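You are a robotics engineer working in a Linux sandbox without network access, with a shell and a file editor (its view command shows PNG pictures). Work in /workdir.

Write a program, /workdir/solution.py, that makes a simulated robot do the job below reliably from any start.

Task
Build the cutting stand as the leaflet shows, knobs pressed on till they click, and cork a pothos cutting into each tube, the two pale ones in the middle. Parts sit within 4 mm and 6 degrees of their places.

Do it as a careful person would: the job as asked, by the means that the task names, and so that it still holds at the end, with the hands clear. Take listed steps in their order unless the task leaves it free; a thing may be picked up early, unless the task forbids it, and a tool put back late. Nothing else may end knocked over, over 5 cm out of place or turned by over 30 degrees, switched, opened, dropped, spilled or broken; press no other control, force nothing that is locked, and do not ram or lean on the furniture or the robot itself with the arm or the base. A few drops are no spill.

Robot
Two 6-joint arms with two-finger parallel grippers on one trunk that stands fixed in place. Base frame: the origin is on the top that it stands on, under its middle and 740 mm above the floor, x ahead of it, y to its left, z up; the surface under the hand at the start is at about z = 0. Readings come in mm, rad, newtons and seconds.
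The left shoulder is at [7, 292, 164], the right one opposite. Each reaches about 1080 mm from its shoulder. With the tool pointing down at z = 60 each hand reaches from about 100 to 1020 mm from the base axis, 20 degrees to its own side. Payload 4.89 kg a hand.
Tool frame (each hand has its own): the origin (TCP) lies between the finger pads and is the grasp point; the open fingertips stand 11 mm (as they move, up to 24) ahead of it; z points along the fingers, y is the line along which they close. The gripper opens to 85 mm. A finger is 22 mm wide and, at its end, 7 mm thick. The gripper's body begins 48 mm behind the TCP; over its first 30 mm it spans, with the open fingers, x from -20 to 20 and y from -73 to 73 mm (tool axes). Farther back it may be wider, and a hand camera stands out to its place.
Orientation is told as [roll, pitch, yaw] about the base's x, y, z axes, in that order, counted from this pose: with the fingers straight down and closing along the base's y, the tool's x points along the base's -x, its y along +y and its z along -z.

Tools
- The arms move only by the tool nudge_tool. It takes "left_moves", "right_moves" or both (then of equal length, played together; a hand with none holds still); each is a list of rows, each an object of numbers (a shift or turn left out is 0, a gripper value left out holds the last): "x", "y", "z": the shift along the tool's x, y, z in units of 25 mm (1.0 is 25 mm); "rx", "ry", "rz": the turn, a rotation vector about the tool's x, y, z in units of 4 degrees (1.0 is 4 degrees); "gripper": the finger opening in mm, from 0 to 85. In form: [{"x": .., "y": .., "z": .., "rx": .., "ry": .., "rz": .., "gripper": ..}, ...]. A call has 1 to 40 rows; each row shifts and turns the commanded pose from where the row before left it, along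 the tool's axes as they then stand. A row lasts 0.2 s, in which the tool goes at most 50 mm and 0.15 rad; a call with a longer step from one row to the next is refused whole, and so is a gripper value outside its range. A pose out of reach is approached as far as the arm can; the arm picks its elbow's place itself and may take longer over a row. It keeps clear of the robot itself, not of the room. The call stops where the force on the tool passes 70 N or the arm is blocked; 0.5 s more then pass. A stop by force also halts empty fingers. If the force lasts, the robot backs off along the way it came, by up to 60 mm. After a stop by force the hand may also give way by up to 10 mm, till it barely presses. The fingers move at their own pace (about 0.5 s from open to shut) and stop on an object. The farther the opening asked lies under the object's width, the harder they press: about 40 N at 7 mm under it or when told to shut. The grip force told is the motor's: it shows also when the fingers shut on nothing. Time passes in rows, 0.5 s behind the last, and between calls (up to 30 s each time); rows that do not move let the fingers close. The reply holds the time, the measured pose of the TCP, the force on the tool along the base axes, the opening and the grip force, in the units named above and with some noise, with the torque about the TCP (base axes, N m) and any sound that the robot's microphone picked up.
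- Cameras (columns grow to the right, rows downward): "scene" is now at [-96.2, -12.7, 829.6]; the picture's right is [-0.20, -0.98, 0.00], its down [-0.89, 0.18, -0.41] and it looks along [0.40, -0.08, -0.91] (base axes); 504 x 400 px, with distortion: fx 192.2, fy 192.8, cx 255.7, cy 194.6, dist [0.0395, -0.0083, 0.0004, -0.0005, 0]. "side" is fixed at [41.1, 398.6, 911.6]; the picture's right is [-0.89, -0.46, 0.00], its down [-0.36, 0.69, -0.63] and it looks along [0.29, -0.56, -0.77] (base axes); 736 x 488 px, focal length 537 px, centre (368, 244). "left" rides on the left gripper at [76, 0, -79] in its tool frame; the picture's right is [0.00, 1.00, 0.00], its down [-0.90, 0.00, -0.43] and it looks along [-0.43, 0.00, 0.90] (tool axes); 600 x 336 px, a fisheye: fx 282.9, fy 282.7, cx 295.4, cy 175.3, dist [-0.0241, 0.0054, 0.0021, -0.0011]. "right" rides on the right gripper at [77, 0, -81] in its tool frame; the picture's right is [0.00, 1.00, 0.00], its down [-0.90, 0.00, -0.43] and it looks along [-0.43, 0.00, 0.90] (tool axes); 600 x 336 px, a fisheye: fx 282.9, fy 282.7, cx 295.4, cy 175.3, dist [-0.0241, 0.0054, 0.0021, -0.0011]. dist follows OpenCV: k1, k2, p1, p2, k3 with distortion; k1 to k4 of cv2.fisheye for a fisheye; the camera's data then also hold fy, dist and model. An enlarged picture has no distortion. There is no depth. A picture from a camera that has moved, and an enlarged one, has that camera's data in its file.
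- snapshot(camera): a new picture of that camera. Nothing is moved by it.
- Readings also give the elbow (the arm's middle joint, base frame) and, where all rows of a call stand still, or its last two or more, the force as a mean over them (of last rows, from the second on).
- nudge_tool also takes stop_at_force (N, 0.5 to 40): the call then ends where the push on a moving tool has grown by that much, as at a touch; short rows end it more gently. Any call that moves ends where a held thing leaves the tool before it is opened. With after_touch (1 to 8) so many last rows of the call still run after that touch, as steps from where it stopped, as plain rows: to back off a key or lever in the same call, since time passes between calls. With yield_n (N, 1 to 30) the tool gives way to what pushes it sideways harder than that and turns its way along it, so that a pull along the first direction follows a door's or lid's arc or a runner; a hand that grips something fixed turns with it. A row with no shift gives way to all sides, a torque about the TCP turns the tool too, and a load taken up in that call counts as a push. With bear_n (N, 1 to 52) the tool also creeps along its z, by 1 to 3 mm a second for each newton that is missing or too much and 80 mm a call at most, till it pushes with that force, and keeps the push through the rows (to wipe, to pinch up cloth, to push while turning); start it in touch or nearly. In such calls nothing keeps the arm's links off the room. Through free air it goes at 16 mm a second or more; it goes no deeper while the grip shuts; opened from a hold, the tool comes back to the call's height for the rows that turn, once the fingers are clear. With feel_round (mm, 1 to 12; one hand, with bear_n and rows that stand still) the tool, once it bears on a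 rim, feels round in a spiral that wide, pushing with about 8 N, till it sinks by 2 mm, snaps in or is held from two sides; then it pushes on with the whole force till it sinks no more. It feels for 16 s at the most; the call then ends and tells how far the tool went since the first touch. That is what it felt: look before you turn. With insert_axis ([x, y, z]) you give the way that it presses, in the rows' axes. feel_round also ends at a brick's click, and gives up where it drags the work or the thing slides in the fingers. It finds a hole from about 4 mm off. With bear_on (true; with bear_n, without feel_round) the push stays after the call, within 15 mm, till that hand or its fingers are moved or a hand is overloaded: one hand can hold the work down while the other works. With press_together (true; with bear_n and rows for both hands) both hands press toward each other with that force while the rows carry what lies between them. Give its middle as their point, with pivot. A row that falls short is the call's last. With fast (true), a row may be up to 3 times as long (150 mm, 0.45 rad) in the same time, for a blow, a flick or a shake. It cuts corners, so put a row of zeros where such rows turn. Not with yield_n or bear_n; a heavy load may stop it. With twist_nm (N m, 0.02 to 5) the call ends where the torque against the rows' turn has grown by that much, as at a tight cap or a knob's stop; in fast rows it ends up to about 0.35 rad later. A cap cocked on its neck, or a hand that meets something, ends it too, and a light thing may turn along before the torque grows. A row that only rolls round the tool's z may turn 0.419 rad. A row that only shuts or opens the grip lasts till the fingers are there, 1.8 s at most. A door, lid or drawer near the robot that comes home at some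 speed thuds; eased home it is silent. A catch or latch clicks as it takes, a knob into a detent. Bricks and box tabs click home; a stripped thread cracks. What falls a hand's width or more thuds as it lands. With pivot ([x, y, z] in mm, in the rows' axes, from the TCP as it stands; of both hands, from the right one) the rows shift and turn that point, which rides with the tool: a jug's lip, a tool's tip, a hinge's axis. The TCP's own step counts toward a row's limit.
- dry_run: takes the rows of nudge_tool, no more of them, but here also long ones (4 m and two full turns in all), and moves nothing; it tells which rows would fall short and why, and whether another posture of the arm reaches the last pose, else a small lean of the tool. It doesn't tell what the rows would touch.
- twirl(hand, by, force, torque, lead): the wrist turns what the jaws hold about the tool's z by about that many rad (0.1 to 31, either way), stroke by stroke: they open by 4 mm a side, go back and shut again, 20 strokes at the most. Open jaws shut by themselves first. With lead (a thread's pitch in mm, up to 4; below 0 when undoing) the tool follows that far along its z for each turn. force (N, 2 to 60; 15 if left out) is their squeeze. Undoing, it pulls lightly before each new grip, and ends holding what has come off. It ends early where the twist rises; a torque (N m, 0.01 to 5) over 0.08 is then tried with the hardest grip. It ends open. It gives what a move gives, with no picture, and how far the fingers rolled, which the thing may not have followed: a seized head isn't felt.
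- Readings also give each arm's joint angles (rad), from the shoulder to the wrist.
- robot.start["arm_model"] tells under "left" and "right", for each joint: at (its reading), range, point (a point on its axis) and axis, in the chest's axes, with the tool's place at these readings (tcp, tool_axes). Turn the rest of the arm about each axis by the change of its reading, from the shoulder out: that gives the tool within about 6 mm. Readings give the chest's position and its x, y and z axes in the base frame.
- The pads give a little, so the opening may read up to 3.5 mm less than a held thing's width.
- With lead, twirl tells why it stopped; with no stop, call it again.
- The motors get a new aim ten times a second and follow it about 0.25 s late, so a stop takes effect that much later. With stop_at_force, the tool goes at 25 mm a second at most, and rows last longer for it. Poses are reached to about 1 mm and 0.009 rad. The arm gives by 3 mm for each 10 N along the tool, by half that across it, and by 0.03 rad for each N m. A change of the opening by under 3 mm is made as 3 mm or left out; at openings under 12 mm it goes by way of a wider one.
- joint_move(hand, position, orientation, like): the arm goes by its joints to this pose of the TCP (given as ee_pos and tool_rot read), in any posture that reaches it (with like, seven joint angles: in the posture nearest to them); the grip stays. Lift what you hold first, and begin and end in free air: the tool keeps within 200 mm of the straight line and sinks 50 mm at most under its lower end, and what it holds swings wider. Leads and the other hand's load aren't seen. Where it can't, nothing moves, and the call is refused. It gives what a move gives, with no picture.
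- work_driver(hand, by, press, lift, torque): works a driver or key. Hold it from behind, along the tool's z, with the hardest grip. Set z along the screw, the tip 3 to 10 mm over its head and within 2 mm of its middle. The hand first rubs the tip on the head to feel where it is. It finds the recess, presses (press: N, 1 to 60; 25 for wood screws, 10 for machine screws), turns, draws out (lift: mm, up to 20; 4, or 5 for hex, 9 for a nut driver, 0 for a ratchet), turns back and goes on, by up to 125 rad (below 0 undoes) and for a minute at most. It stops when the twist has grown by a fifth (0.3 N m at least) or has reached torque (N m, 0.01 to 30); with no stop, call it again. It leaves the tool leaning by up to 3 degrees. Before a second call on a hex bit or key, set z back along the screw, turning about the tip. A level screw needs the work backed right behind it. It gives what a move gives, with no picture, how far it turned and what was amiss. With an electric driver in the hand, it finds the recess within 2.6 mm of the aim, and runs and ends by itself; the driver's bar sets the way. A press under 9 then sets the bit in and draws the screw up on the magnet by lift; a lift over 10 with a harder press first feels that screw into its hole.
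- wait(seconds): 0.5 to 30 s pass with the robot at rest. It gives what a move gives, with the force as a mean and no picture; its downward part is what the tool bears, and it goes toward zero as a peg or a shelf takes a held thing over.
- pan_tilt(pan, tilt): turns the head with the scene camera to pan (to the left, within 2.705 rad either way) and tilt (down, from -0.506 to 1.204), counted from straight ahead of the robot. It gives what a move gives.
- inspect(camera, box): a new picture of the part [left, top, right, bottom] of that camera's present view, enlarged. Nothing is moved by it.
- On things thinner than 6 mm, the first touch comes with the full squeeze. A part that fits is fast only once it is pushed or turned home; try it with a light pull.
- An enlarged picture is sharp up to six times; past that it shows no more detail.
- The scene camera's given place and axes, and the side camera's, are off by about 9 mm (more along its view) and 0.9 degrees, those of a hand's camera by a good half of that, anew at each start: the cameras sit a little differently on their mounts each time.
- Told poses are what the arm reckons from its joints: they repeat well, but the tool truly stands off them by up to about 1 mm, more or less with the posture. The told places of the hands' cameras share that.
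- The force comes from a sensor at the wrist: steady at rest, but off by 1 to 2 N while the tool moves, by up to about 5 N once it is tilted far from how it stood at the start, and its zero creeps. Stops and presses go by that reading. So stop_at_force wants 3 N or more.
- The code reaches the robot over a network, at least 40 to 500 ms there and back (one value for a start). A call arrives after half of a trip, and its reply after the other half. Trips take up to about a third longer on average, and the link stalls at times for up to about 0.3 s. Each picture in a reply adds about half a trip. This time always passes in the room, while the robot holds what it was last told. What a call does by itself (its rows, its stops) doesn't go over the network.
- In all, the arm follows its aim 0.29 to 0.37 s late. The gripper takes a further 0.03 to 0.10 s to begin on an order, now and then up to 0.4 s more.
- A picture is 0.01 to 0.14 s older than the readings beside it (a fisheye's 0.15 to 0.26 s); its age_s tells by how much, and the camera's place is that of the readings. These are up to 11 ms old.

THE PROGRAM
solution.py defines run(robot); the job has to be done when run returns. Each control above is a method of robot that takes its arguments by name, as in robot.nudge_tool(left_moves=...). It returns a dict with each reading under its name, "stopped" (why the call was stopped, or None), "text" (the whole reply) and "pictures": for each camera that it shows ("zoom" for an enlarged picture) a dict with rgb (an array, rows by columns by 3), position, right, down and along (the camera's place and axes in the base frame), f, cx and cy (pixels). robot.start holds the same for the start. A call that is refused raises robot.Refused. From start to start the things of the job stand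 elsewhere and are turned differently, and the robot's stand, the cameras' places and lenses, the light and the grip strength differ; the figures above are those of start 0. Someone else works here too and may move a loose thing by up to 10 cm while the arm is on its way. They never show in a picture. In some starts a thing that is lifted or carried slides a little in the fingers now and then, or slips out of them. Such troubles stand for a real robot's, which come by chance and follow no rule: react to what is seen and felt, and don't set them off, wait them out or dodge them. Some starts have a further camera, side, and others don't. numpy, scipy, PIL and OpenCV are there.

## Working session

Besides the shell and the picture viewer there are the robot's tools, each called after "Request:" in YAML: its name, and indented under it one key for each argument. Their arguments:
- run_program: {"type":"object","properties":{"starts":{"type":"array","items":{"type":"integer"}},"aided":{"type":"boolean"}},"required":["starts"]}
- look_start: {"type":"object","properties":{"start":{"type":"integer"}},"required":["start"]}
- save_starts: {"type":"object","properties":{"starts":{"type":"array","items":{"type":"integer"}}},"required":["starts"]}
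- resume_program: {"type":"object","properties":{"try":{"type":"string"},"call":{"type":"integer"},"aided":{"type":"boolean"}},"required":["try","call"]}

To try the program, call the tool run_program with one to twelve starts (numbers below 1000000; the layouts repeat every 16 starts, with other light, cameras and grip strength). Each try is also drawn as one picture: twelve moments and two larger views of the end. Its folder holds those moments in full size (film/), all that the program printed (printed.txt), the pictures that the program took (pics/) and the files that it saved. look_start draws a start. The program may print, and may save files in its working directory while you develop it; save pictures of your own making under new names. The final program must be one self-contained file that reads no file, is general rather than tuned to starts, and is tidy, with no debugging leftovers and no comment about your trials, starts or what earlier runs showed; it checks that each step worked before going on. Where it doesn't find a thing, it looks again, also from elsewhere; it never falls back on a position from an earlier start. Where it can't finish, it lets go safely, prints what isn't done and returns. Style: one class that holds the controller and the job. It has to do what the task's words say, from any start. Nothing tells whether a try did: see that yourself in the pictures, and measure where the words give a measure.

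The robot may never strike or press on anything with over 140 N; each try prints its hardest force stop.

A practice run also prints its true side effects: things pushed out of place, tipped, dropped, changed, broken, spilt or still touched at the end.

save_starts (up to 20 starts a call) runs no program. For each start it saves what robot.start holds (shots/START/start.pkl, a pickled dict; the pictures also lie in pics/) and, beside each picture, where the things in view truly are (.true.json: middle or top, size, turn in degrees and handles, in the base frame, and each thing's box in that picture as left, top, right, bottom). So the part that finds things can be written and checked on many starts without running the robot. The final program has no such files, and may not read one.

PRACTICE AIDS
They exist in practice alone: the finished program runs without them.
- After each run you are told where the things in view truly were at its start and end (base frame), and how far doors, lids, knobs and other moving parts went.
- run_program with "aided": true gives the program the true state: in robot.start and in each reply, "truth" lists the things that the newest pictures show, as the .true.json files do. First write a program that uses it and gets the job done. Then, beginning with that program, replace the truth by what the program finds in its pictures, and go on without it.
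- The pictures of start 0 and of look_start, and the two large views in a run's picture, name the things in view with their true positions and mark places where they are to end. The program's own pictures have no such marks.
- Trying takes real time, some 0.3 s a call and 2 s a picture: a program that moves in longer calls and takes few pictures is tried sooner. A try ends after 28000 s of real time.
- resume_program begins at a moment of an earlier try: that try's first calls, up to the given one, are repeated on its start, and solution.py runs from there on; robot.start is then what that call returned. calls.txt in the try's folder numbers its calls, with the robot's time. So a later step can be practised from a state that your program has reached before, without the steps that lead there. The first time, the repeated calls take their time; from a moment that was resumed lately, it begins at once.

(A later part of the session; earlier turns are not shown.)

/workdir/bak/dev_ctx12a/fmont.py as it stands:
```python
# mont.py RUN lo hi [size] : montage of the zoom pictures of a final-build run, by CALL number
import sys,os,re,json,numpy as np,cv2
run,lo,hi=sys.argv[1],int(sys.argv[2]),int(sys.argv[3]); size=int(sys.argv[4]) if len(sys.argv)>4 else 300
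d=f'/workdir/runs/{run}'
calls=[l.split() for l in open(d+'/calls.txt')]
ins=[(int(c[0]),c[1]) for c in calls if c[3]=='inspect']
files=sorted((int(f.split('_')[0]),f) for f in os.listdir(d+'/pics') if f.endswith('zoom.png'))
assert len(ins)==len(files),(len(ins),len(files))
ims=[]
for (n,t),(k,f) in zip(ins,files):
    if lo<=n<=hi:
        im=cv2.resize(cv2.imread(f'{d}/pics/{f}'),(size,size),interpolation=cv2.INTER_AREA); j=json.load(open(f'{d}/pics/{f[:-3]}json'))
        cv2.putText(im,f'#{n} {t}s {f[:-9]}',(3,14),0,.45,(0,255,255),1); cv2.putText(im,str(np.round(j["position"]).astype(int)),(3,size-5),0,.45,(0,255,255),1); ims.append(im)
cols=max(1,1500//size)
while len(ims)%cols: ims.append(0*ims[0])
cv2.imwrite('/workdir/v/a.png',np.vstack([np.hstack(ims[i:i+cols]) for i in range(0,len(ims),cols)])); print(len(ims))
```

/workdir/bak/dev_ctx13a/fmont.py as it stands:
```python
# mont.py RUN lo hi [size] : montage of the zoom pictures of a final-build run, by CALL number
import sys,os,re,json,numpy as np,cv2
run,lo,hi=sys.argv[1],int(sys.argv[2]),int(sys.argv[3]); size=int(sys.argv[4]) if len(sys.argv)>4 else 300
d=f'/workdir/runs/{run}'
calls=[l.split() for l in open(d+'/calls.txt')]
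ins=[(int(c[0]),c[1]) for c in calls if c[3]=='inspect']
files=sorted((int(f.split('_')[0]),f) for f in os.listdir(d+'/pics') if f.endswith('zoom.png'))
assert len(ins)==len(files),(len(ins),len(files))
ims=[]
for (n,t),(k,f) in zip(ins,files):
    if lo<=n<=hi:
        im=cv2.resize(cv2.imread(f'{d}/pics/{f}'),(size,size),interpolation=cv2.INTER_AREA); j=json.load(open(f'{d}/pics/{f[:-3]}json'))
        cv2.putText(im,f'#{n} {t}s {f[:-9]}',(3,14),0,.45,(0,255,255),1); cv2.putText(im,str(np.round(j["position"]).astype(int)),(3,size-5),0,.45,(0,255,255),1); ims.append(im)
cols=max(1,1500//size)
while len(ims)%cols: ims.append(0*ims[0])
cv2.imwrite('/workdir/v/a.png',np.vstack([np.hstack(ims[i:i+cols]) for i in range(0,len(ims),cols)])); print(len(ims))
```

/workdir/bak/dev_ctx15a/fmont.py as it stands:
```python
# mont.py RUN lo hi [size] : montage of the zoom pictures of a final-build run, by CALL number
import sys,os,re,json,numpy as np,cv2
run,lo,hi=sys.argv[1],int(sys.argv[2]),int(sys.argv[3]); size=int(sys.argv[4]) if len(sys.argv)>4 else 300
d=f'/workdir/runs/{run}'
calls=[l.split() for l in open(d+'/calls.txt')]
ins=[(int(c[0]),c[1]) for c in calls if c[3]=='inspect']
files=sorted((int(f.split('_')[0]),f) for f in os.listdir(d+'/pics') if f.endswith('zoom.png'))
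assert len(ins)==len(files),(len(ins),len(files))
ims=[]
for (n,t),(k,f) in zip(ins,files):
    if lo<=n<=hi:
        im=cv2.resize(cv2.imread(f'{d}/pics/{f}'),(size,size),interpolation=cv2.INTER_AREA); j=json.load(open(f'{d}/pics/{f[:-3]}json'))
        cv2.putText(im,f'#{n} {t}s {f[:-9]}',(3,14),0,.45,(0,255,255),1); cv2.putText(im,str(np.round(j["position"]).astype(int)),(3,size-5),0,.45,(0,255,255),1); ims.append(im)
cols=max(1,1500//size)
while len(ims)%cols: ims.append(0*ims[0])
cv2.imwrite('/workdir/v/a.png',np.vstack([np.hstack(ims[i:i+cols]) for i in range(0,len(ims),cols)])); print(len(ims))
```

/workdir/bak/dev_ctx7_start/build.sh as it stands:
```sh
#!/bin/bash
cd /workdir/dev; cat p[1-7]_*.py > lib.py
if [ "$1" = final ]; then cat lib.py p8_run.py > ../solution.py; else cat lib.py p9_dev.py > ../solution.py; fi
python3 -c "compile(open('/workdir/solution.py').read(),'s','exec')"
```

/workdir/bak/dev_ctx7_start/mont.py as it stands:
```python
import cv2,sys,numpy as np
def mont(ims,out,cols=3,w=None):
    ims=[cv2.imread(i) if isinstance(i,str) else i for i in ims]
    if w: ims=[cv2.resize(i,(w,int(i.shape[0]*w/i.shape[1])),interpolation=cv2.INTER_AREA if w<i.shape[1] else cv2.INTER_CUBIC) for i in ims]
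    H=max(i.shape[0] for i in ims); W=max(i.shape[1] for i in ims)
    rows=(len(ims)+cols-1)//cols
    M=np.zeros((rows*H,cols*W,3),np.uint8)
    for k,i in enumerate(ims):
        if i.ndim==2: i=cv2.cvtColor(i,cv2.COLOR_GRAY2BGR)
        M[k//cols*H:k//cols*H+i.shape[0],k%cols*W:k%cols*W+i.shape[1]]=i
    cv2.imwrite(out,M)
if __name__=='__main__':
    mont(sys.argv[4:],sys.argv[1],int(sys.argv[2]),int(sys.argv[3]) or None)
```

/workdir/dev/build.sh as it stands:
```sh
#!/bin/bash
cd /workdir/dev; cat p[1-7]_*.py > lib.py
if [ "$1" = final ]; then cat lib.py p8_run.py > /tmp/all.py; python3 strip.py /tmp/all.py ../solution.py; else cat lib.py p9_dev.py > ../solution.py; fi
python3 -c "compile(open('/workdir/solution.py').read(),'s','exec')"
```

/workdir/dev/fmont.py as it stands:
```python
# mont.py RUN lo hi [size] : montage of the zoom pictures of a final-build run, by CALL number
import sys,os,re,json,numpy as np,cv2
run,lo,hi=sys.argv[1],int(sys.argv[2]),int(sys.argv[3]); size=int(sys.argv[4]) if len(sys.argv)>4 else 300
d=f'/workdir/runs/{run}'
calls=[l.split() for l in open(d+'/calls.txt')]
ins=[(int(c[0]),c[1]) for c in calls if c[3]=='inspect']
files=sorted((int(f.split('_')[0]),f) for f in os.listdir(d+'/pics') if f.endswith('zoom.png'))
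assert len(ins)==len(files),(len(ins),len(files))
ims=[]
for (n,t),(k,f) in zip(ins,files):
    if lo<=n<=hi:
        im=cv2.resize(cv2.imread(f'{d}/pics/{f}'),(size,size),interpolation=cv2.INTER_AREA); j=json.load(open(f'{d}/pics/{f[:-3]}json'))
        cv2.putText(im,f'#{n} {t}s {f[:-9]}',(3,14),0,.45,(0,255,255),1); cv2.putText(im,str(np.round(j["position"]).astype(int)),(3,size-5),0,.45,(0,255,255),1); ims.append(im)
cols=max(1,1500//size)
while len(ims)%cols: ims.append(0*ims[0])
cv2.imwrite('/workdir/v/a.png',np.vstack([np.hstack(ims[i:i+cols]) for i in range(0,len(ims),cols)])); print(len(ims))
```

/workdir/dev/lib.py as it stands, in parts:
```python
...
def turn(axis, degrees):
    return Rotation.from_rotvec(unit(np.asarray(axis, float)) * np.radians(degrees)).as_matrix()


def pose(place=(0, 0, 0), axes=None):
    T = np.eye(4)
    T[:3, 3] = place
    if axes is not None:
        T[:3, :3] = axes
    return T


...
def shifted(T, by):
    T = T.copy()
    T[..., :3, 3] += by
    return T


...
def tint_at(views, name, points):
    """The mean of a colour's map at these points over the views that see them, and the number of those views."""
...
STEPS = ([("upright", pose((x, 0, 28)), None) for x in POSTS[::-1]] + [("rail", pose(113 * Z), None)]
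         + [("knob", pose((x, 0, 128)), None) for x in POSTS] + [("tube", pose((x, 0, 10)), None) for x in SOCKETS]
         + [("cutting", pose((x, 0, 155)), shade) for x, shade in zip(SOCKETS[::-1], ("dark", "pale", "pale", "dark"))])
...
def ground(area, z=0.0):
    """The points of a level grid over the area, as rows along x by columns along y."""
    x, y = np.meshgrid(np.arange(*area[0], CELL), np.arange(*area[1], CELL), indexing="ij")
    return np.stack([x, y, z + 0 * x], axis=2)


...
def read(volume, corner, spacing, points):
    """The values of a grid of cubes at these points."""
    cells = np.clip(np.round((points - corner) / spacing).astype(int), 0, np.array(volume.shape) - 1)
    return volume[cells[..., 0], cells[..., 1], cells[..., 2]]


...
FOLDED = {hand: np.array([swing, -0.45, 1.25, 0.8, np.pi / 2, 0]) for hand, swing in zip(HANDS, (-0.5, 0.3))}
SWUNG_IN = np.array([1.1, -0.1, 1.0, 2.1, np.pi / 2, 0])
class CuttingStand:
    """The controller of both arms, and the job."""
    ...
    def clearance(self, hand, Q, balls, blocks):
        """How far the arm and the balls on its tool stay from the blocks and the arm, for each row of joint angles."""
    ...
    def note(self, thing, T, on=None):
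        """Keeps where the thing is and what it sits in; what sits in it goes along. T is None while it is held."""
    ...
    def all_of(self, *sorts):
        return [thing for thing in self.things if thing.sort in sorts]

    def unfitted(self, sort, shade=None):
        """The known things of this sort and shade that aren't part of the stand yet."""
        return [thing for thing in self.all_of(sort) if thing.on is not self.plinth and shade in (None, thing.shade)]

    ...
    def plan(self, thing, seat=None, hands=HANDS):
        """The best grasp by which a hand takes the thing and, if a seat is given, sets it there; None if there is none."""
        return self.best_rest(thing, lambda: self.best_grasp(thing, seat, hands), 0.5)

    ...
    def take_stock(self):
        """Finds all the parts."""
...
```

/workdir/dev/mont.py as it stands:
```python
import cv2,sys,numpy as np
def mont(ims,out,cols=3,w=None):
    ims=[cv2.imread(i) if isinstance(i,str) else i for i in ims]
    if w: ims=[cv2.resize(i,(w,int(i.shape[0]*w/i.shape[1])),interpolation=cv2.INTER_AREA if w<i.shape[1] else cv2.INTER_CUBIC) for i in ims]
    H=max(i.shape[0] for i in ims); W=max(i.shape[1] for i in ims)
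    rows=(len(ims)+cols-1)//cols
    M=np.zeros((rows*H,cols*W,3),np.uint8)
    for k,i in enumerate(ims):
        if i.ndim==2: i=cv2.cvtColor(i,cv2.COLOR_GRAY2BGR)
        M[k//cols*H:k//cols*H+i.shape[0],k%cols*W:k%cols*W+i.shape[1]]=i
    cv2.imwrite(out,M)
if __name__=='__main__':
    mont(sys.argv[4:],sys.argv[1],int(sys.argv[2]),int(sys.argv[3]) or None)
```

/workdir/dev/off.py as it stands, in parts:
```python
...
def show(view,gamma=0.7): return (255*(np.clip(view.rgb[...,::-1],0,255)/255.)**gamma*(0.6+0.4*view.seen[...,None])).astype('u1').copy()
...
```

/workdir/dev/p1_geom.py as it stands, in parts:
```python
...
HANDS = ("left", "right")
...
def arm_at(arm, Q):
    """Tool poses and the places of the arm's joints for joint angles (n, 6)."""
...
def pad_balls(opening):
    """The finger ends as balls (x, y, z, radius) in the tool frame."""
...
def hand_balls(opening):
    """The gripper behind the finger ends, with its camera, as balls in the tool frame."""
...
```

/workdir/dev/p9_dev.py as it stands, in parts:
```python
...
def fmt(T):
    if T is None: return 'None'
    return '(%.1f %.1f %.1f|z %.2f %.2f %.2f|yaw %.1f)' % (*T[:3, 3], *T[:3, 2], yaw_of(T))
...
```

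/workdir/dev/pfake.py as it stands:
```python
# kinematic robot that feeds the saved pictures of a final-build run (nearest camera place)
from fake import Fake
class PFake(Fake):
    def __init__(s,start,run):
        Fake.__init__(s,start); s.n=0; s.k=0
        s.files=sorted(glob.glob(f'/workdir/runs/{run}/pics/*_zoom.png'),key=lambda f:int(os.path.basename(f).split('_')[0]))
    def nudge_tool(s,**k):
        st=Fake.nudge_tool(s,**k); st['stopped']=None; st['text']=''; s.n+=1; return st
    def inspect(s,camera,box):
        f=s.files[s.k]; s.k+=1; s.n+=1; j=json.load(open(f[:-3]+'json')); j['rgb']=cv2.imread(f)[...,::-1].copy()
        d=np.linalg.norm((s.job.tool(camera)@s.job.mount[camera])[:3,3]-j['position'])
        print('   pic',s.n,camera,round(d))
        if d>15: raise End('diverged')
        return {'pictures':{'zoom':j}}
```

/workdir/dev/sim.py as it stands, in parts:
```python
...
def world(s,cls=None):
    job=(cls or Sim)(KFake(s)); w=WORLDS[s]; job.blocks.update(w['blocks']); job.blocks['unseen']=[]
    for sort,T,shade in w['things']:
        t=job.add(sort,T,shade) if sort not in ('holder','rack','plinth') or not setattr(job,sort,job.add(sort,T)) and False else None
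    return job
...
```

```bash
cd /workdir; sed -n '325,351p;388,399p;424,435p' runs/078_start270/calls.txt | sed 's/ s nudge_tool/n/; s/ s inspect/I/' | tr '\n' ';'; python dev/fmont.py 078_start270 346 462 214
```

```text
325 839.5n;326 840.4n;327 843.3n;328 844.5n;329 846.0n;330 847.2n;331 850.0n;332 852.3n;333 855.1n;334 856.2n;335 857.6n;336 859.0n;337 863.3n;338 863.5I;339 867.6n;340 867.7I;341 870.8n;342 874.7n;343 874.8I;344 877.9n;345 879.0n;346 880.8n;347 887.5n;348 888.7n;349 890.2n;350 893.1n;351 893.2I;388 983.9I;389 987.6n;390 992.6n;391 992.7I;392 995.6n;393 996.8n;394 997.9n;395 999.1n;396 1001.1n;397 1002.6n;398 1005.5n;399 1005.6I;424 1070.6I;425 1073.2n;426 1077.0n;427 1077.1I;428 1080.0n;429 1081.2n;430 1082.3n;431 1083.5n;432 1084.6n;433 1086.2n;434 1089.2n;435 1089.3I;49
```

View /workdir/v/a.png

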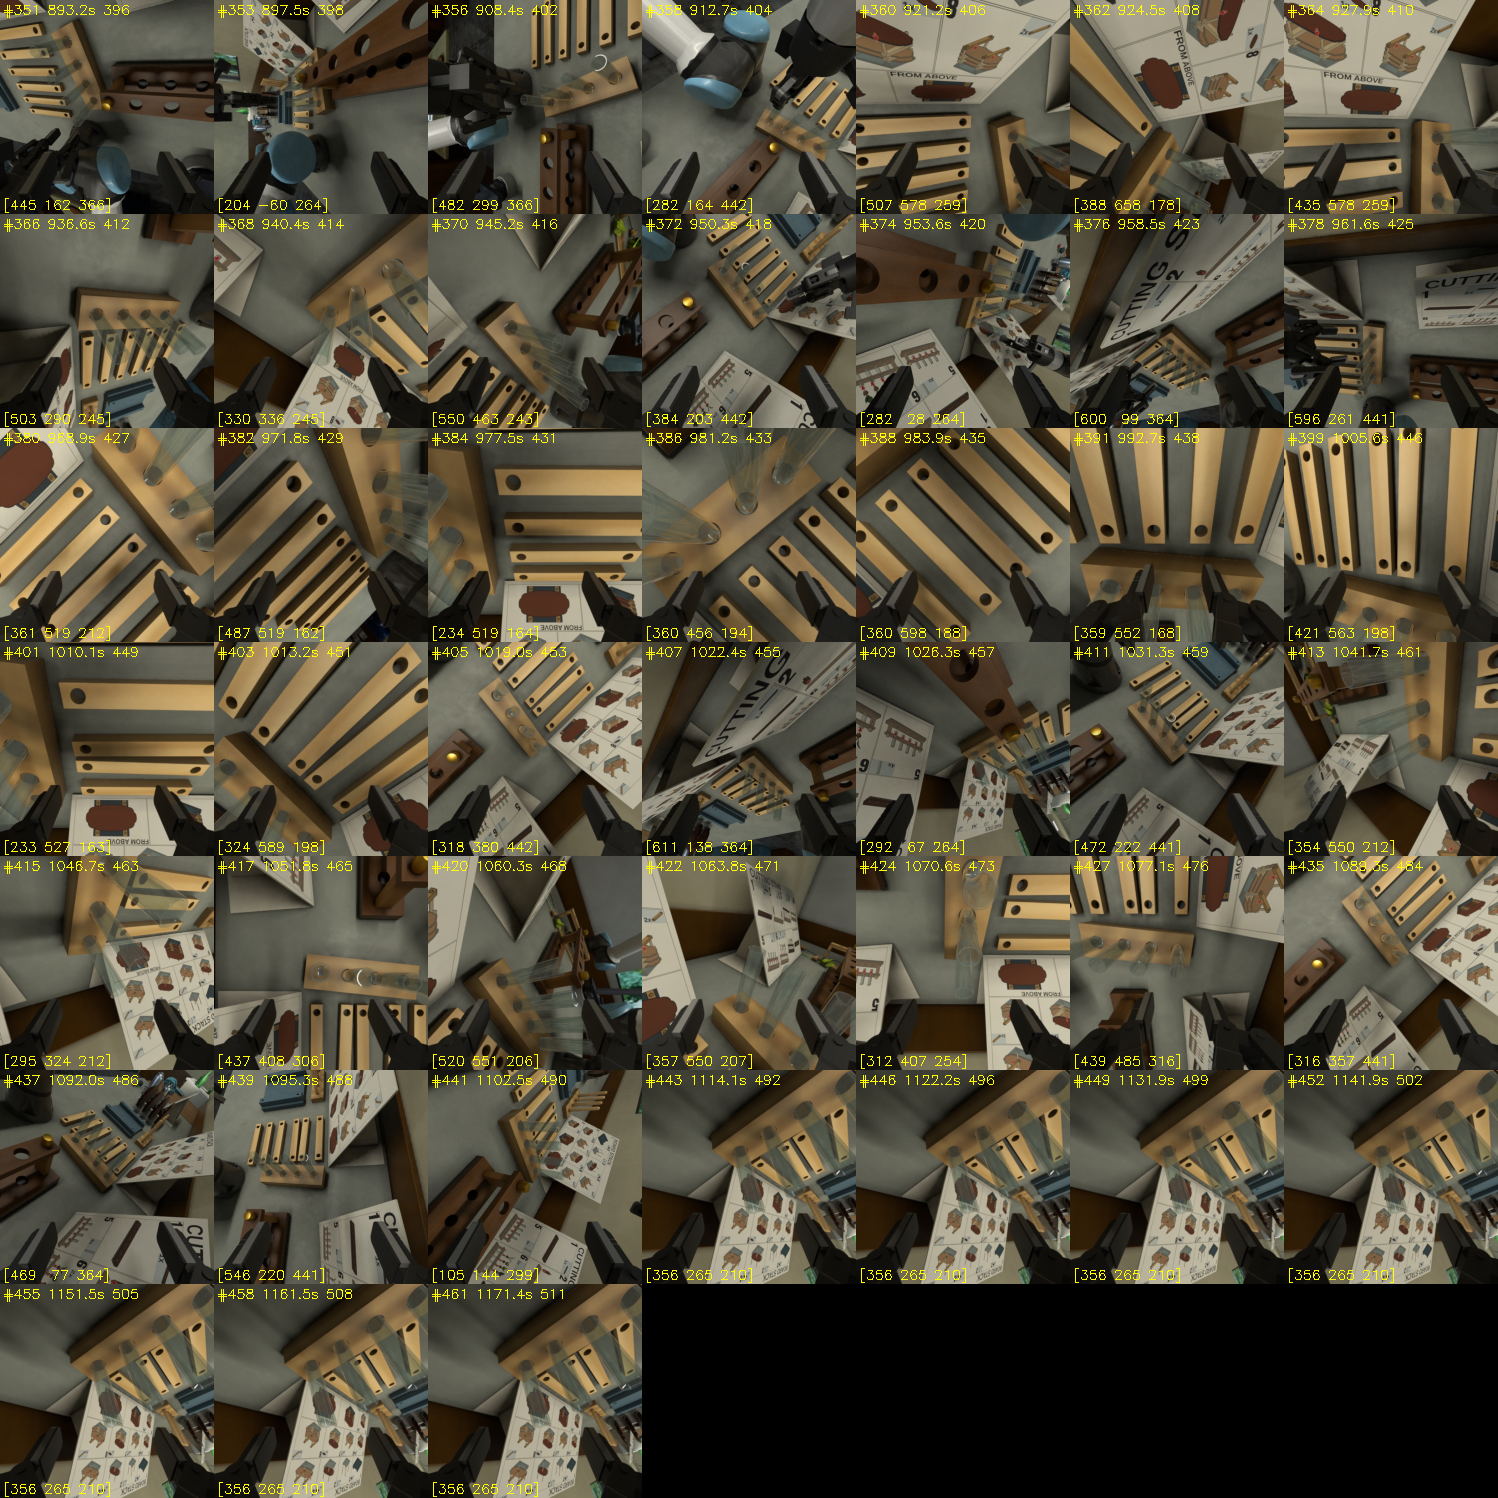

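```bash
cd /workdir; dev/build.sh >/dev/null
cat > /tmp/t14.py <<'E'
NOMAIN=1
exec(open('/workdir/dev/sim.py').read())
LOG=sys.stdout
for L,cs in ((14,((517,-260),(174,-268),(420,-157),(271,-310))),(11,((592,-177),(542,-285),(328,-352),(114,-136)))):
    job=world(L)
    for sort,seat,_ in STEPS[:5]: job.note(job.unfitted(sort)[0], job.plinth.T@seat, job.plinth)
    for c,p in zip(job.all_of('cutting'),cs): job.note(c,pose((*p,14),turn(Y,90)))
    R0=job.rack.T.copy(); t=job.all_of('tube')[0]
    print(L,'tube',np.round(t.T[:3,3]),'seat',np.round((job.plinth.T@STEPS[5][1])[:3,3]))
    for d in ((0,0,0),(-3,0,0),(3,0,0),(0,3,0),(0,-3,0)):
        job.note(job.rack,shifted(R0,np.array(d,float)))
        for seat in (STEPS[5][1],None):
            t0=time.time(); p=job.plan(t,seat)
            print(d,seat is not None,p and (p.hand,round(p.score,2),fmt(p.take),np.round((p.take@pose(-50*Z)@job.mount[p.hand])[:3,3]),p.rest['left'][0]),round(time.time()-t0,2))
E
timeout 200 python /tmp/t14.py 2>&1 | cut -c1-200; cat dev/off.py | head -30
cp solution.py /tmp/dev_solution.py
cat > solution.py <<'E'
import pickle
def run(robot):
    s={k:v for k,v in robot.start.items() if k!='pictures'}
    pickle.dump(s,open('state.pkl','wb'))
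    print(s['text'][:1500])
E
```

```text
14 tube [251. 347.   6.] seat [301.   5.  10.]
(0, 0, 0) True ('left', np.float64(4.0), '(251.0 346.6 157.0|z 0.00 0.00 -1.00|yaw -120.3)', array([212., 280., 289.]), np.float64(-0.5)) 2.07
(0, 0, 0) False ('left', np.float64(2.0), '(251.0 346.6 157.0|z 0.00 0.00 -1.00|yaw -120.3)', array([212., 280., 289.]), np.float64(-0.5)) 1.25
(-3, 0, 0) True ('left', np.float64(4.0), '(248.0 346.6 157.0|z 0.00 0.00 -1.00|yaw -15.3)', array([322., 326., 289.]), np.float64(-0.5)) 2.11
(-3, 0, 0) False ('left', np.float64(2.0), '(248.0 346.6 157.0|z 0.00 0.00 -1.00|yaw -15.3)', array([322., 326., 289.]), np.float64(-0.5)) 1.29
(3, 0, 0) True ('left', np.float64(4.0), '(254.0 346.6 157.0|z 0.00 0.00 -1.00|yaw -120.3)', array([215., 280., 289.]), np.float64(-0.5)) 2.23
(3, 0, 0) False ('left', np.float64(2.0), '(254.0 346.6 157.0|z 0.00 0.00 -1.00|yaw -120.3)', array([215., 280., 289.]), np.float64(-0.5)) 1.29
(0, 3, 0) True ('left', np.float64(4.0), '(251.0 349.6 157.0|z 0.00 0.00 -1.00|yaw -15.3)', array([325., 329., 289.]), np.float64(-0.5)) 2.09
(0, 3, 0) False ('left', np.float64(2.0), '(251.0 349.6 157.0|z 0.00 0.00 -1.00|yaw -15.3)', array([325., 329., 289.]), np.float64(-0.5)) 1.26
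(0, -3, 0) True ('left', np.float64(4.0), '(251.0 343.6 157.0|z 0.00 0.00 -1.00|yaw -120.3)', array([212., 277., 289.]), np.float64(-0.5)) 2.13
(0, -3, 0) False ('left', np.float64(2.0), '(251.0 343.6 157.0|z 0.00 0.00 -1.00|yaw -120.3)', array([212., 277., 289.]), np.float64(-0.5)) 1.28
11 tube [325. 355.   6.] seat [372.  -5.  10.]
(0, 0, 0) True ('left', np.float64(4.0), '(324.9 355.0 157.0|z 0.00 0.00 -1.00|yaw -177.4)', array([249., 352., 289.]), np.float64(-0.5)) 2.06
(0, 0, 0) False ('left', np.float64(2.0), '(324.9 355.0 157.0|z 0.00 0.00 -1.00|yaw -177.4)', array([249., 352., 289.]), np.float64(-0.5)) 1.3
(-3, 0, 0) True ('left', np.float64(4.0), '(321.9 355.0 157.0|z 0.00 0.00 -1.00|yaw -177.4)', array([246., 352., 289.]), np.float64(-0.5)) 2.04
(-3, 0, 0) False ('left', np.float64(2.0), '(321.9 355.0 157.0|z 0.00 0.00 -1.00|yaw -177.4)', array([246., 352., 289.]), np.float64(-0.5)) 1.23
(3, 0, 0) True ('left', np.float64(4.0), '(327.9 355.0 157.0|z 0.00 0.00 -1.00|yaw -177.4)', array([252., 352., 289.]), np.float64(-0.5)) 1.99
(3, 0, 0) False ('left', np.float64(2.0), '(327.9 355.0 157.0|z 0.00 0.00 -1.00|yaw -177.4)', array([252., 352., 289.]), np.float64(-0.5)) 1.28
(0, 3, 0) True ('left', np.float64(4.0), '(324.9 358.0 157.0|z 0.00 0.00 -1.00|yaw -177.4)', array([249., 355., 289.]), np.float64(-0.5)) 2.01
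(0, 3, 0) False ('left', np.float64(2.0), '(324.9 358.0 157.0|z 0.00 0.00 -1.00|yaw -177.4)', array([249., 355., 289.]), np.float64(-0.5)) 1.28
(0, -3, 0) True ('left', np.float64(4.0), '(324.9 352.0 157.0|z 0.00 0.00 -1.00|yaw -177.4)', array([249., 349., 289.]), np.float64(-0.5)) 2.0
(0, -3, 0) False ('left', np.float64(2.0), '(324.9 352.0 157.0|z 0.00 0.00 -1.00|yaw -177.4)', array([249., 349., 289.]), np.float64(-0.5)) 1.24
# offline preamble: loads the built program
import sys; sys.path.insert(0,'/workdir/dev')
exec(compile(open('/workdir/solution.py').read(),'/workdir/solution.py','exec'))
from mont import mont
from data import *
LOG=sys.stdout
def show(view,gamma=0.7): return (255*(np.clip(view.rgb[...,::-1],0,255)/255.)**gamma*(0.6+0.4*view.seen[...,None])).astype('u1').copy()
def dots(im,uv,col,sc=1):
    for u in np.round((uv+0.5)*sc-0.5).astype(int):
        if 0<=u[0]<im.shape[1] and 0<=u[1]<im.shape[0]: im[u[1],u[0]]=col
def replies(run):
    out=[]; f=open(sorted(glob.glob(f'/workdir/runs/{run}*/replies.pkl'))[0],'rb')
    try:
        while 1: out.append(pickle.load(f))
    except EOFError: return out
def ck(run,tag): return restore(sorted(glob.glob(f'/workdir/runs/{run}*/ck_{tag}.pkl'))[0],lambda n:SimpleNamespace(n=n))
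def reshoot(job,R,n,without=()):
    i=[k for k,e in enumerate(R) if e[0]==n][0]; _,name,k,rep=R[i]
    j=max(q for q in range(i) if R[q][1]=='nudge_tool'); job.state=R[j][3]; job.aim={h:job.tool(h) for h in HANDS}
    job.robot=SimpleNamespace(inspect=lambda **kw:rep,n=n); return job.shoot(k['camera'],without)
def shots(R,a,b): return [n for n,name,k,r in R if name=='inspect' and a<=n<=b]
def tr(R,n,word): return [(t['centre'],t['yaw'],t['tilt']) for e in R if e[0]==n for t in e[3].get('truth',[]) if word in t['name']]
def draw(im,v,shape,T,col=(0,255,0)):
    dots(im,project(v,outline(shape,T,v,3)[0])[0],col); return im
def pic(R,n,size=450):
    r=[e for e in R if e[0]==n][0][3]; im=r['pictures']['zoom']['rgb'][...,::-1].copy()
    im=(255*(im/255.)**0.7).astype('u1'); cv2.putText(im,str(n),(10,30),0,1,(0,0,255),2); return cv2.resize(im,(size,size),interpolation=cv2.INTER_AREA)
def grid(ims,cols=4,out='/workdir/v/a.png'):
    ims=list(ims)
    while len(ims)%cols: ims.append(ims[0]*0)
```

Request:
resume_program:
  try: "078_start270"
  call: 346

```text
start 270: the program ran to its end; ended at 881 s after 0 calls; force stops 0; side effects: cs tube0 is still touched; picture: runs/080_start270/film.png
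truly, at the start (base frame, mm): stand plinth middle [304.0, 103.0, 14.0], turned 89.0 degrees; wooden upright middle [417.0, 169.0, 9.0], turned 89.0 degrees; wooden upright middle [409.0, -47.0, 9.0], turned -139.0 degrees; tube rail middle [136.0, 94.0, 8.0], turned -81.0 degrees; glass tube middle [252.0, 343.0, 79.0], turned 105.0 degrees; glass tube middle [306.0, 357.0, 79.0], turned 105.0 degrees; glass tube middle [360.0, 372.0, 79.0], turned 105.0 degrees; glass tube middle [414.0, 386.0, 79.0], turned 105.0 degrees; dark pothos cutting middle [189.0, -20.0, 32.0], turned 122.0 degrees; pale pothos cutting middle [174.0, -268.0, 11.0], turned 78.0 degrees; pale pothos cutting middle [420.0, -157.0, 9.0], turned 83.0 degrees; dark pothos cutting middle [271.0, -310.0, 14.0], turned -85.0 degrees; brass knob middle [146.0, 309.0, 12.0], turned -103.0 degrees; brass knob middle [-60.0, 310.0, 12.0], turned -149.0 degrees; spacer batten middle [389.0, 580.0, 10.0], turned -180.0 degrees; spacer batten middle [446.0, 580.0, 10.0], turned -180.0 degrees
truly, at the end (base frame, mm): stand plinth middle [304.0, 103.0, 14.0], turned 89.0 degrees; wooden upright middle [303.0, -51.0, 76.0], turned -91.0 degrees; wooden upright middle [305.0, 258.0, 76.0], turned 90.0 degrees; tube rail middle [304.0, 103.0, 121.0], turned 90.0 degrees; glass tube middle [251.0, 343.0, 138.0], turned 105.0 degrees; glass tube middle [306.0, 357.0, 79.0], turned 105.0 degrees; glass tube middle [360.0, 372.0, 79.0], turned 105.0 degrees; glass tube middle [414.0, 386.0, 79.0], turned 105.0 degrees; dark pothos cutting middle [517.0, -260.0, 14.0], turned 97.0 degrees; pale pothos cutting middle [174.0, -268.0, 11.0], turned 78.0 degrees; pale pothos cutting middle [420.0, -157.0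, 9.0], turned 83.0 degrees; dark pothos cutting middle [271.0, -310.0, 14.0], turned -85.0 degrees; brass knob middle [305.0, 258.0, 140.0], turned -74.0 degrees; brass knob middle [303.0, -52.0, 140.0], turned 151.0 degrees; tube holder middle [333.0, 365.0, 21.0], turned -75.0 degrees; cutting holder middle [240.0, -194.0, 51.0], turned -93.0 degrees
time_s: 880.8
left_ee_pos: [250.5, 343.9, 216.7]
left_tool_rot: [0.0, 0.007, 3.136]
left_wrist_force: [0.0, 0.5, 0.1]
left_torque: [-0.07, -0.02, -0.01]
left_grip_width: 24.1
left_finger_force: 19.4
left_joint angles: [-0.335, -0.916, 0.0, 2.396, 1.487, 1.569, 2.803]
left_elbow: [-256.0, 303.1, 422.9]
right_ee_pos: [302.3, -51.1, 214.4]
right_tool_rot: [-0.002, -0.002, 2.62]
right_wrist_force: [0.1, 0.4, -1.3]
right_torque: [-0.01, 0.01, 0.02]
right_grip_width: 2.0
right_finger_force: 0.1
right_joint angles: [0.679, -0.117, 0.0, 2.025, 1.909, 1.567, -1.939]
right_elbow: [16.9, -446.0, 585.9]
left joints allow a turn about the tool's z of: [5.76, -0.175]
chest position: [0.0, -0.1, 164.1]
chest axes: [[1.0, 0.0, 0.0], [0.0, 1.0, 0.0], [0.0, 0.0, 1.0]]
head pan, tilt: [0.227, 1.129]
```

```bash
cd /workdir; dev/build.sh >/dev/null
cat > /tmp/tp.py <<'E'
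exec(open('/workdir/dev/off.py').read()); exec(open('/workdir/dev/pfake.py').read())
import io,contextlib
s,run=int(sys.argv[1]),sys.argv[2]
LOG=open(f'/tmp/tp{s}.log','w')
def save_views(*a): pass
r=PFake(s,run); job=r.job=CuttingStand(r)
try:
    with contextlib.redirect_stdout(io.StringIO()): job.take_stock()
except BaseException as e: print('end',type(e),e,r.n)
job.blocks['unseen']=[]
for t in job.things: print(t.name,t.shade,np.round(t.T[:3,3]),end='; ')
print()
for h in HANDS:
  for nm,Q in (('folded',FOLDED[h]),('swung',SWUNG_IN)):
    print(h,nm,np.round(arm_at(job.arms[h],Q[None])[0][0][:3,3]))
    for o in (2,85):
        balls=np.vstack([pad_balls(o),hand_balls(o)])
        print('  ',o,sorted((round(float(job.clearance(h,Q[None],balls,b)[0])),n) for n,b in job.blocks.items() if b)[:4])
print([(np.round(b[0][:3,3]),np.round(b[1])) for b in job.blocks['walls']])
job.robot=None; pickle.dump(dict(blocks=job.blocks,things=[(t.sort,t.T,t.shade) for t in job.things]),open(f'/tmp/w{s}.pkl','wb'))
E
(timeout 400 python /tmp/tp.py 270 078_start270 > /tmp/o270 2>&1 &  timeout 400 python /tmp/tp.py 235 075_start235 > /tmp/o235 2>&1; wait); cat /tmp/o270 /tmp/o235 | cut -c1-700; grep -n "def find_walls" -A32 dev/p4_find.py; grep -n "def wall_blocks" -A10 dev/p*.py;  grep -n "def keel_balls" -A12 dev/p1_geom.py; grep -n "def cutting_blocks" -A10 dev/p*.py
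```

```text
holder 0 None [ 240. -194.    0.]; rack 1 None [332. 367.   0.]; plinth 2 None [304. 104.   0.]; tube 3 None [251. 346.   6.]; tube 4 None [305. 360.   6.]; tube 5 None [360. 374.   6.]; tube 6 None [414. 388.   6.]; rail 7 None [135.  95.   0.]; upright 8 None [416. 122.   9.]; upright 9 None [404.   1.   9.]; knob 10 None [-62. 311.   0.]; knob 11 None [145. 310.   0.]; cutting 12 dark [ 276. -309.   13.]; cutting 13 pale [ 419. -160.   13.]; cutting 14 pale [ 173. -272.   13.]; cutting 15 dark [182. -21.  31.]; 
left folded [296. 396. 578.]
   2 [(94, 'cutting 12'), (94, 'cutting 13'), (94, 'cutting 14'), (94, 'cutting 15')]
   85 [(94, 'cutting 12'), (94, 'cutting 13'), (94, 'cutting 14'), (94, 'cutting 15')]
left swung [ 179. -110.  836.]
   2 [(80, 'cutting 12'), (80, 'cutting 13'), (80, 'cutting 14'), (80, 'cutting 15')]
   85 [(80, 'cutting 12'), (80, 'cutting 13'), (80, 'cutting 14'), (80, 'cutting 15')]
right folded [ 208. -234.  578.]
   2 [(-3, 'walls'), (94, 'cutting 12'), (94, 'cutting 13'), (94, 'cutting 14')]
   85 [(-3, 'walls'), (94, 'cutting 12'), (94, 'cutting 13'), (94, 'cutting 14')]
right swung [179. 110. 836.]
   2 [(9, 'walls'), (81, 'cutting 12'), (81, 'cutting 13'), (81, 'cutting 14')]
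   85 [(9, 'walls'), (81, 'cutting 12'), (81, 'cutting 13'), (81, 'cutting 14')]
[(array([1175.,    0.,    0.]), array([ 500., 3000., 3000.])), (array([    0., -1032.,     0.]), array([3000.,  500., 3000.]))]
holder 0 None [ 358. -176.    0.]; rack 1 None [408. 360.   0.]; plinth 2 None [371.  94.   0.]; tube 3 None [324. 356.   6.]; tube 4 None [380. 359.   6.]; tube 5 None [436. 361.   6.]; tube 6 None [492. 364.   6.]; rail 7 None [237.  77.   0.]; upright 8 None [488. 165.   9.]; upright 9 None [490.  21.   9.]; knob 10 None [123. 161.   0.]; knob 11 None [130. 281.   0.]; cutting 12 pale [ 593. -175.   13.]; cutting 13 dark [246. 109.  29.]; cutting 14 dark [238. -55.  47.]; cutting 15 pale [232. -31.  31.]; 
left folded [296. 397. 578.]
   2 [(94, 'cutting 12'), (94, 'cutting 13'), (94, 'cutting 14'), (94, 'cutting 15')]
   85 [(94, 'cutting 12'), (94, 'cutting 13'), (94, 'cutting 14'), (94, 'cutting 15')]
left swung [ 179. -110.  836.]
   2 [(80, 'cutting 12'), (80, 'cutting 13'), (80, 'cutting 14'), (80, 'cutting 15')]
   85 [(80, 'cutting 12'), (80, 'cutting 13'), (80, 'cutting 14'), (80, 'cutting 15')]
right folded [ 208. -234.  578.]
   2 [(-3, 'walls'), (94, 'cutting 12'), (94, 'cutting 13'), (94, 'cutting 14')]
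   85 [(-3, 'walls'), (94, 'cutting 12'), (94, 'cutting 13'), (94, 'cutting 14')]
right swung [179. 110. 836.]
   2 [(9, 'walls'), (81, 'cutting 12'), (81, 'cutting 13'), (81, 'cutting 14')]
   85 [(9, 'walls'), (81, 'cutting 12'), (81, 'cutting 13'), (81, 'cutting 14')]
[(array([1233.,    0.,    0.]), array([ 500., 3000., 3000.])), (array([    0., -1032.,     0.]), array([3000.,  500., 3000.]))]
295:def find_walls(views, farthest):
296-    """The blocks of the walls behind and to the right of the top, from their brown skirting."""
297-    brown, count = tint_at(views, "skirting", ground(((100, 900), (-850, 500))))
298-
299-    def first(seen, brown, start, step):
300-        band = np.sum(brown * seen, 1) > 0.4 * np.maximum(np.sum(seen, 1), 12)
301-        return start + step * np.argmax(band)
302-
303-    back = first(count[180:, 110:] > 0, brown[180:, 110:], 640, CELL)
304-    right = first(count[:150, 110::-1].T > 0, brown[:150, 110::-1].T, -520, -CELL)
305-    return wall_blocks(min(back, farthest), min(right, -535))
dev/p1_geom.py:308:def wall_blocks(back=675, right=-540):
dev/p1_geom.py-309-    """The walls behind and to the right of the top; as near as they may be, where they aren't known."""
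dev/p1_geom.py-310-    return [block(pose((back + 497, 0, 0)), (500, 3000, 3000)), block(pose((0, right - 497, 0)), (3000, 500, 3000))]
dev/p1_geom.py-311-
dev/p1_geom.py-312-
dev/p1_geom.py-313-def joint_span(a, b):
dev/p1_geom.py-314-    """How far sets of joint angles are apart, in steps that move the hand by some 15 mm."""
dev/p1_geom.py-315-    return np.linalg.norm((np.asarray(b) - a) * (55, 55, 40, 25, 22, 14), axis=-1)
dev/p1_geom.py-316-
dev/p1_geom.py-317-
dev/p1_geom.py-318-def connect(first, last, free_part, waypoint, tries):
198:def keel_balls(arm, joints):
199-    """The underside of the shoulder's housing, which sweeps low over the top, as arm_balls gives them."""
200-    side = joints.side
201-    ribs = [(49, a, 120, 197) for a in (-0.6, 0, 0.6)] + [(67, a, 95, 148) for a in (-0.9, 0.9)]
202-    ribs = [(arm.base + out * (np.sin(a) * np.cross(Z, side) - np.cos(a) * Z), first, last) for out, a, first, last in ribs]
203-    return arm_balls([(start + first * side, start + last * side, 23, 4) for start, first, last in ribs])
204-
205-
206-def fingertip(opening):
207-    """How far the fingertips stand ahead of the TCP at this opening."""
208-    return 24.3 - 57.15 + np.sqrt(57.15 ** 2 - (opening / 2 - 6.2) ** 2)
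209-
210-
dev/p3_parts.py:154:def cutting_blocks(T):
dev/p3_parts.py-155-    """Cork, plug, stem, stalks and leaves; a cutting that lies has its widest leaves spread level."""
dev/p3_parts.py-156-    rods = ((6, 9.5, 13.5), (-6, -4, 9.2), (-86, -13, 2.5), (16, 40, 5), (60, 73, 23 + 9 * ramp(T[2, 2], 0.3, 0.6)))
dev/p3_parts.py-157-    return [rod(carry(T, a * Z), carry(T, b * Z), radius) for a, b, radius in rods]
dev/p3_parts.py-158-
dev/p3_parts.py-159-
dev/p3_parts.py-160-def kind(shape, count=1, grasps=(), rolls=(0, 180), entry=0, closing=0, balls=None, rests=None):
dev/p3_parts.py-161-    """A sort of thing: how many there are, how it is taken, and by which turns about its z it looks the same.
dev/p3_parts.py-162-
dev/p3_parts.py-163-    entry is how deep it goes into its seat; the fingers close on it to so far under its width.
dev/p3_parts.py-164-    """
```

View /workdir/runs/078_start270/film.png

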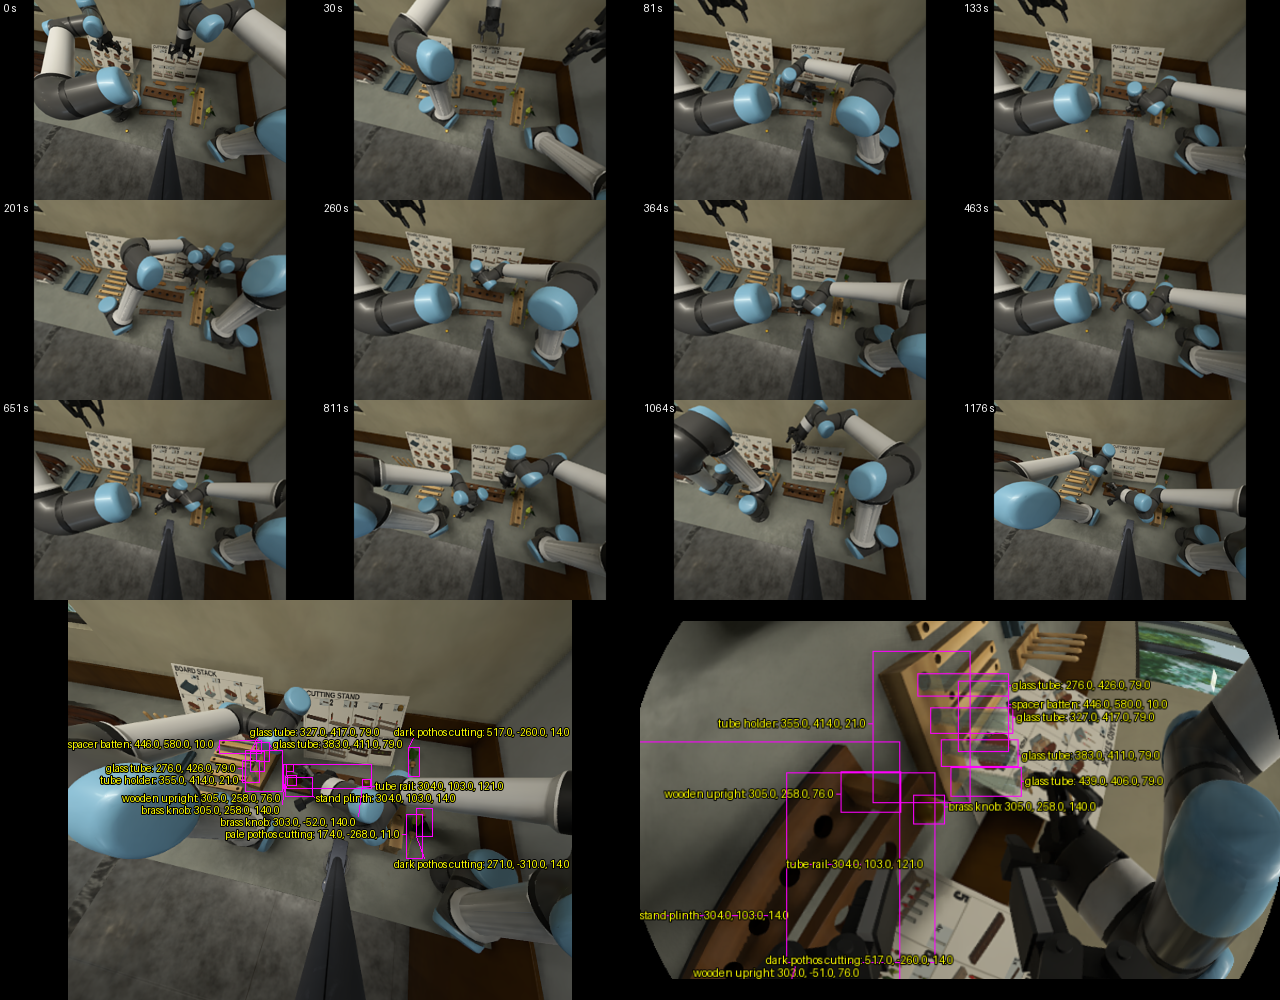

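```bash
cd /workdir; cat > /tmp/tw.py <<'E'
exec(open('/workdir/dev/off.py').read()); exec(open('/workdir/dev/pfake.py').read())
import io,contextlib
s,run=int(sys.argv[1]),sys.argv[2]
LOG=open(f'/tmp/tp{s}.log','w')
class Done(BaseException): pass
fw=find_walls
def find_walls(views,far):
    global V; V=views,far; raise Done
r=PFake(s,run); job=r.job=CuttingStand(r)
try:
    with contextlib.redirect_stdout(io.StringIO()): job.take_stock()
except Done: pass
views,far=V
brown,count=tint_at(views,"skirting",ground(((100,900),(-850,500))))
seen=count[:150,110::-1].T>0; b=brown[:150,110::-1].T
print(s,[(-520-3*i,int(seen[i].sum()),round(float((b[i]*seen[i]).sum()/max(seen[i].sum(),12)),2)) for i in range(0,60,3)])
print([np.round(x[0][:3,3]) for x in fw(views,far)],far)
cv2.imwrite(f'/tmp/wall{s}.png',np.hstack([cv2.resize(show(v),(300,300)) for v in views[-6:-3]]+[cv2.resize(np.dstack([np.clip(brown*255,0,255).astype('u1')]*3)[::-1,::-1],(500,300))]))
E
(timeout 400 python /tmp/tw.py 270 078_start270 > /tmp/o270 2>&1 &  timeout 400 python /tmp/tw.py 235 075_start235 > /tmp/o235 2>&1; wait); cat /tmp/o270 /tmp/o235 | cut -c1-700
python - <<'E'
import pickle,numpy as np,cv2
W=pickle.load(open('/workdir/dev/worlds.pkl','rb'))
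for k in sorted(W): print(k,[int(W[k]['blocks']['walls'][0][0][0,3]-497),int(W[k]['blocks']['walls'][1][0][1,3]+497)],end='; ')
cv2.imwrite('/workdir/v/a.png',np.vstack([cv2.imread(f'/tmp/wall{s}.png') for s in (270,235)]))
E
grep -n skirting dev/p*.py
```

```text
270 [(-520, 133, 0.0), (-529, 150, 0.0), (-538, 150, 0.9), (-547, 150, 0.97), (-556, 150, 0.97), (-565, 150, 0.98), (-574, 150, 0.99), (-583, 150, 0.99), (-592, 150, 1.0), (-601, 150, 1.0), (-610, 150, 1.0), (-619, 150, 0.99), (-628, 149, 0.17), (-637, 144, 0.1), (-646, 139, 0.09), (-655, 133, 0.08), (-664, 128, 0.07), (-673, 123, 0.06), (-682, 118, 0.04), (-691, 112, 0.02)]
[array([1175.,    0.,    0.]), array([    0., -1032.,     0.])] 678.0
235 [(-520, 150, 0.0), (-529, 150, 0.0), (-538, 150, 0.98), (-547, 150, 0.99), (-556, 150, 1.0), (-565, 150, 1.0), (-574, 150, 1.0), (-583, 150, 1.0), (-592, 150, 1.0), (-601, 150, 1.0), (-610, 150, 1.0), (-619, 150, 1.0), (-628, 150, 0.98), (-637, 150, 0.07), (-646, 150, 0.06), (-655, 150, 0.05), (-664, 150, 0.04), (-673, 150, 0.03), (-682, 150, 0.02), (-691, 150, 0.0)]
[array([1233.,    0.,    0.]), array([    0., -1032.,     0.])] 738.0
0 [743, -691]; 1 [736, -688]; 2 [739, -688]; 3 [742, -592]; 4 [719, -592]; 5 [716, -589]; 6 [739, -688]; 7 [734, -589]; 8 [739, -691]; 9 [692, -637]; 10 [731, -688]; 11 [737, -553]; 12 [739, -688]; 13 [737, -688]; 14 [677, -538]; 15 [737, -691]; dev/p2_vision.py:10:         "skirting": (28, 64, 0.42, 3)}
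dev/p4_find.py:296:    """The blocks of the walls behind and to the right of the top, from their brown skirting."""
dev/p4_find.py:297:    brown, count = tint_at(views, "skirting", ground(((100, 900), (-850, 500))))
```

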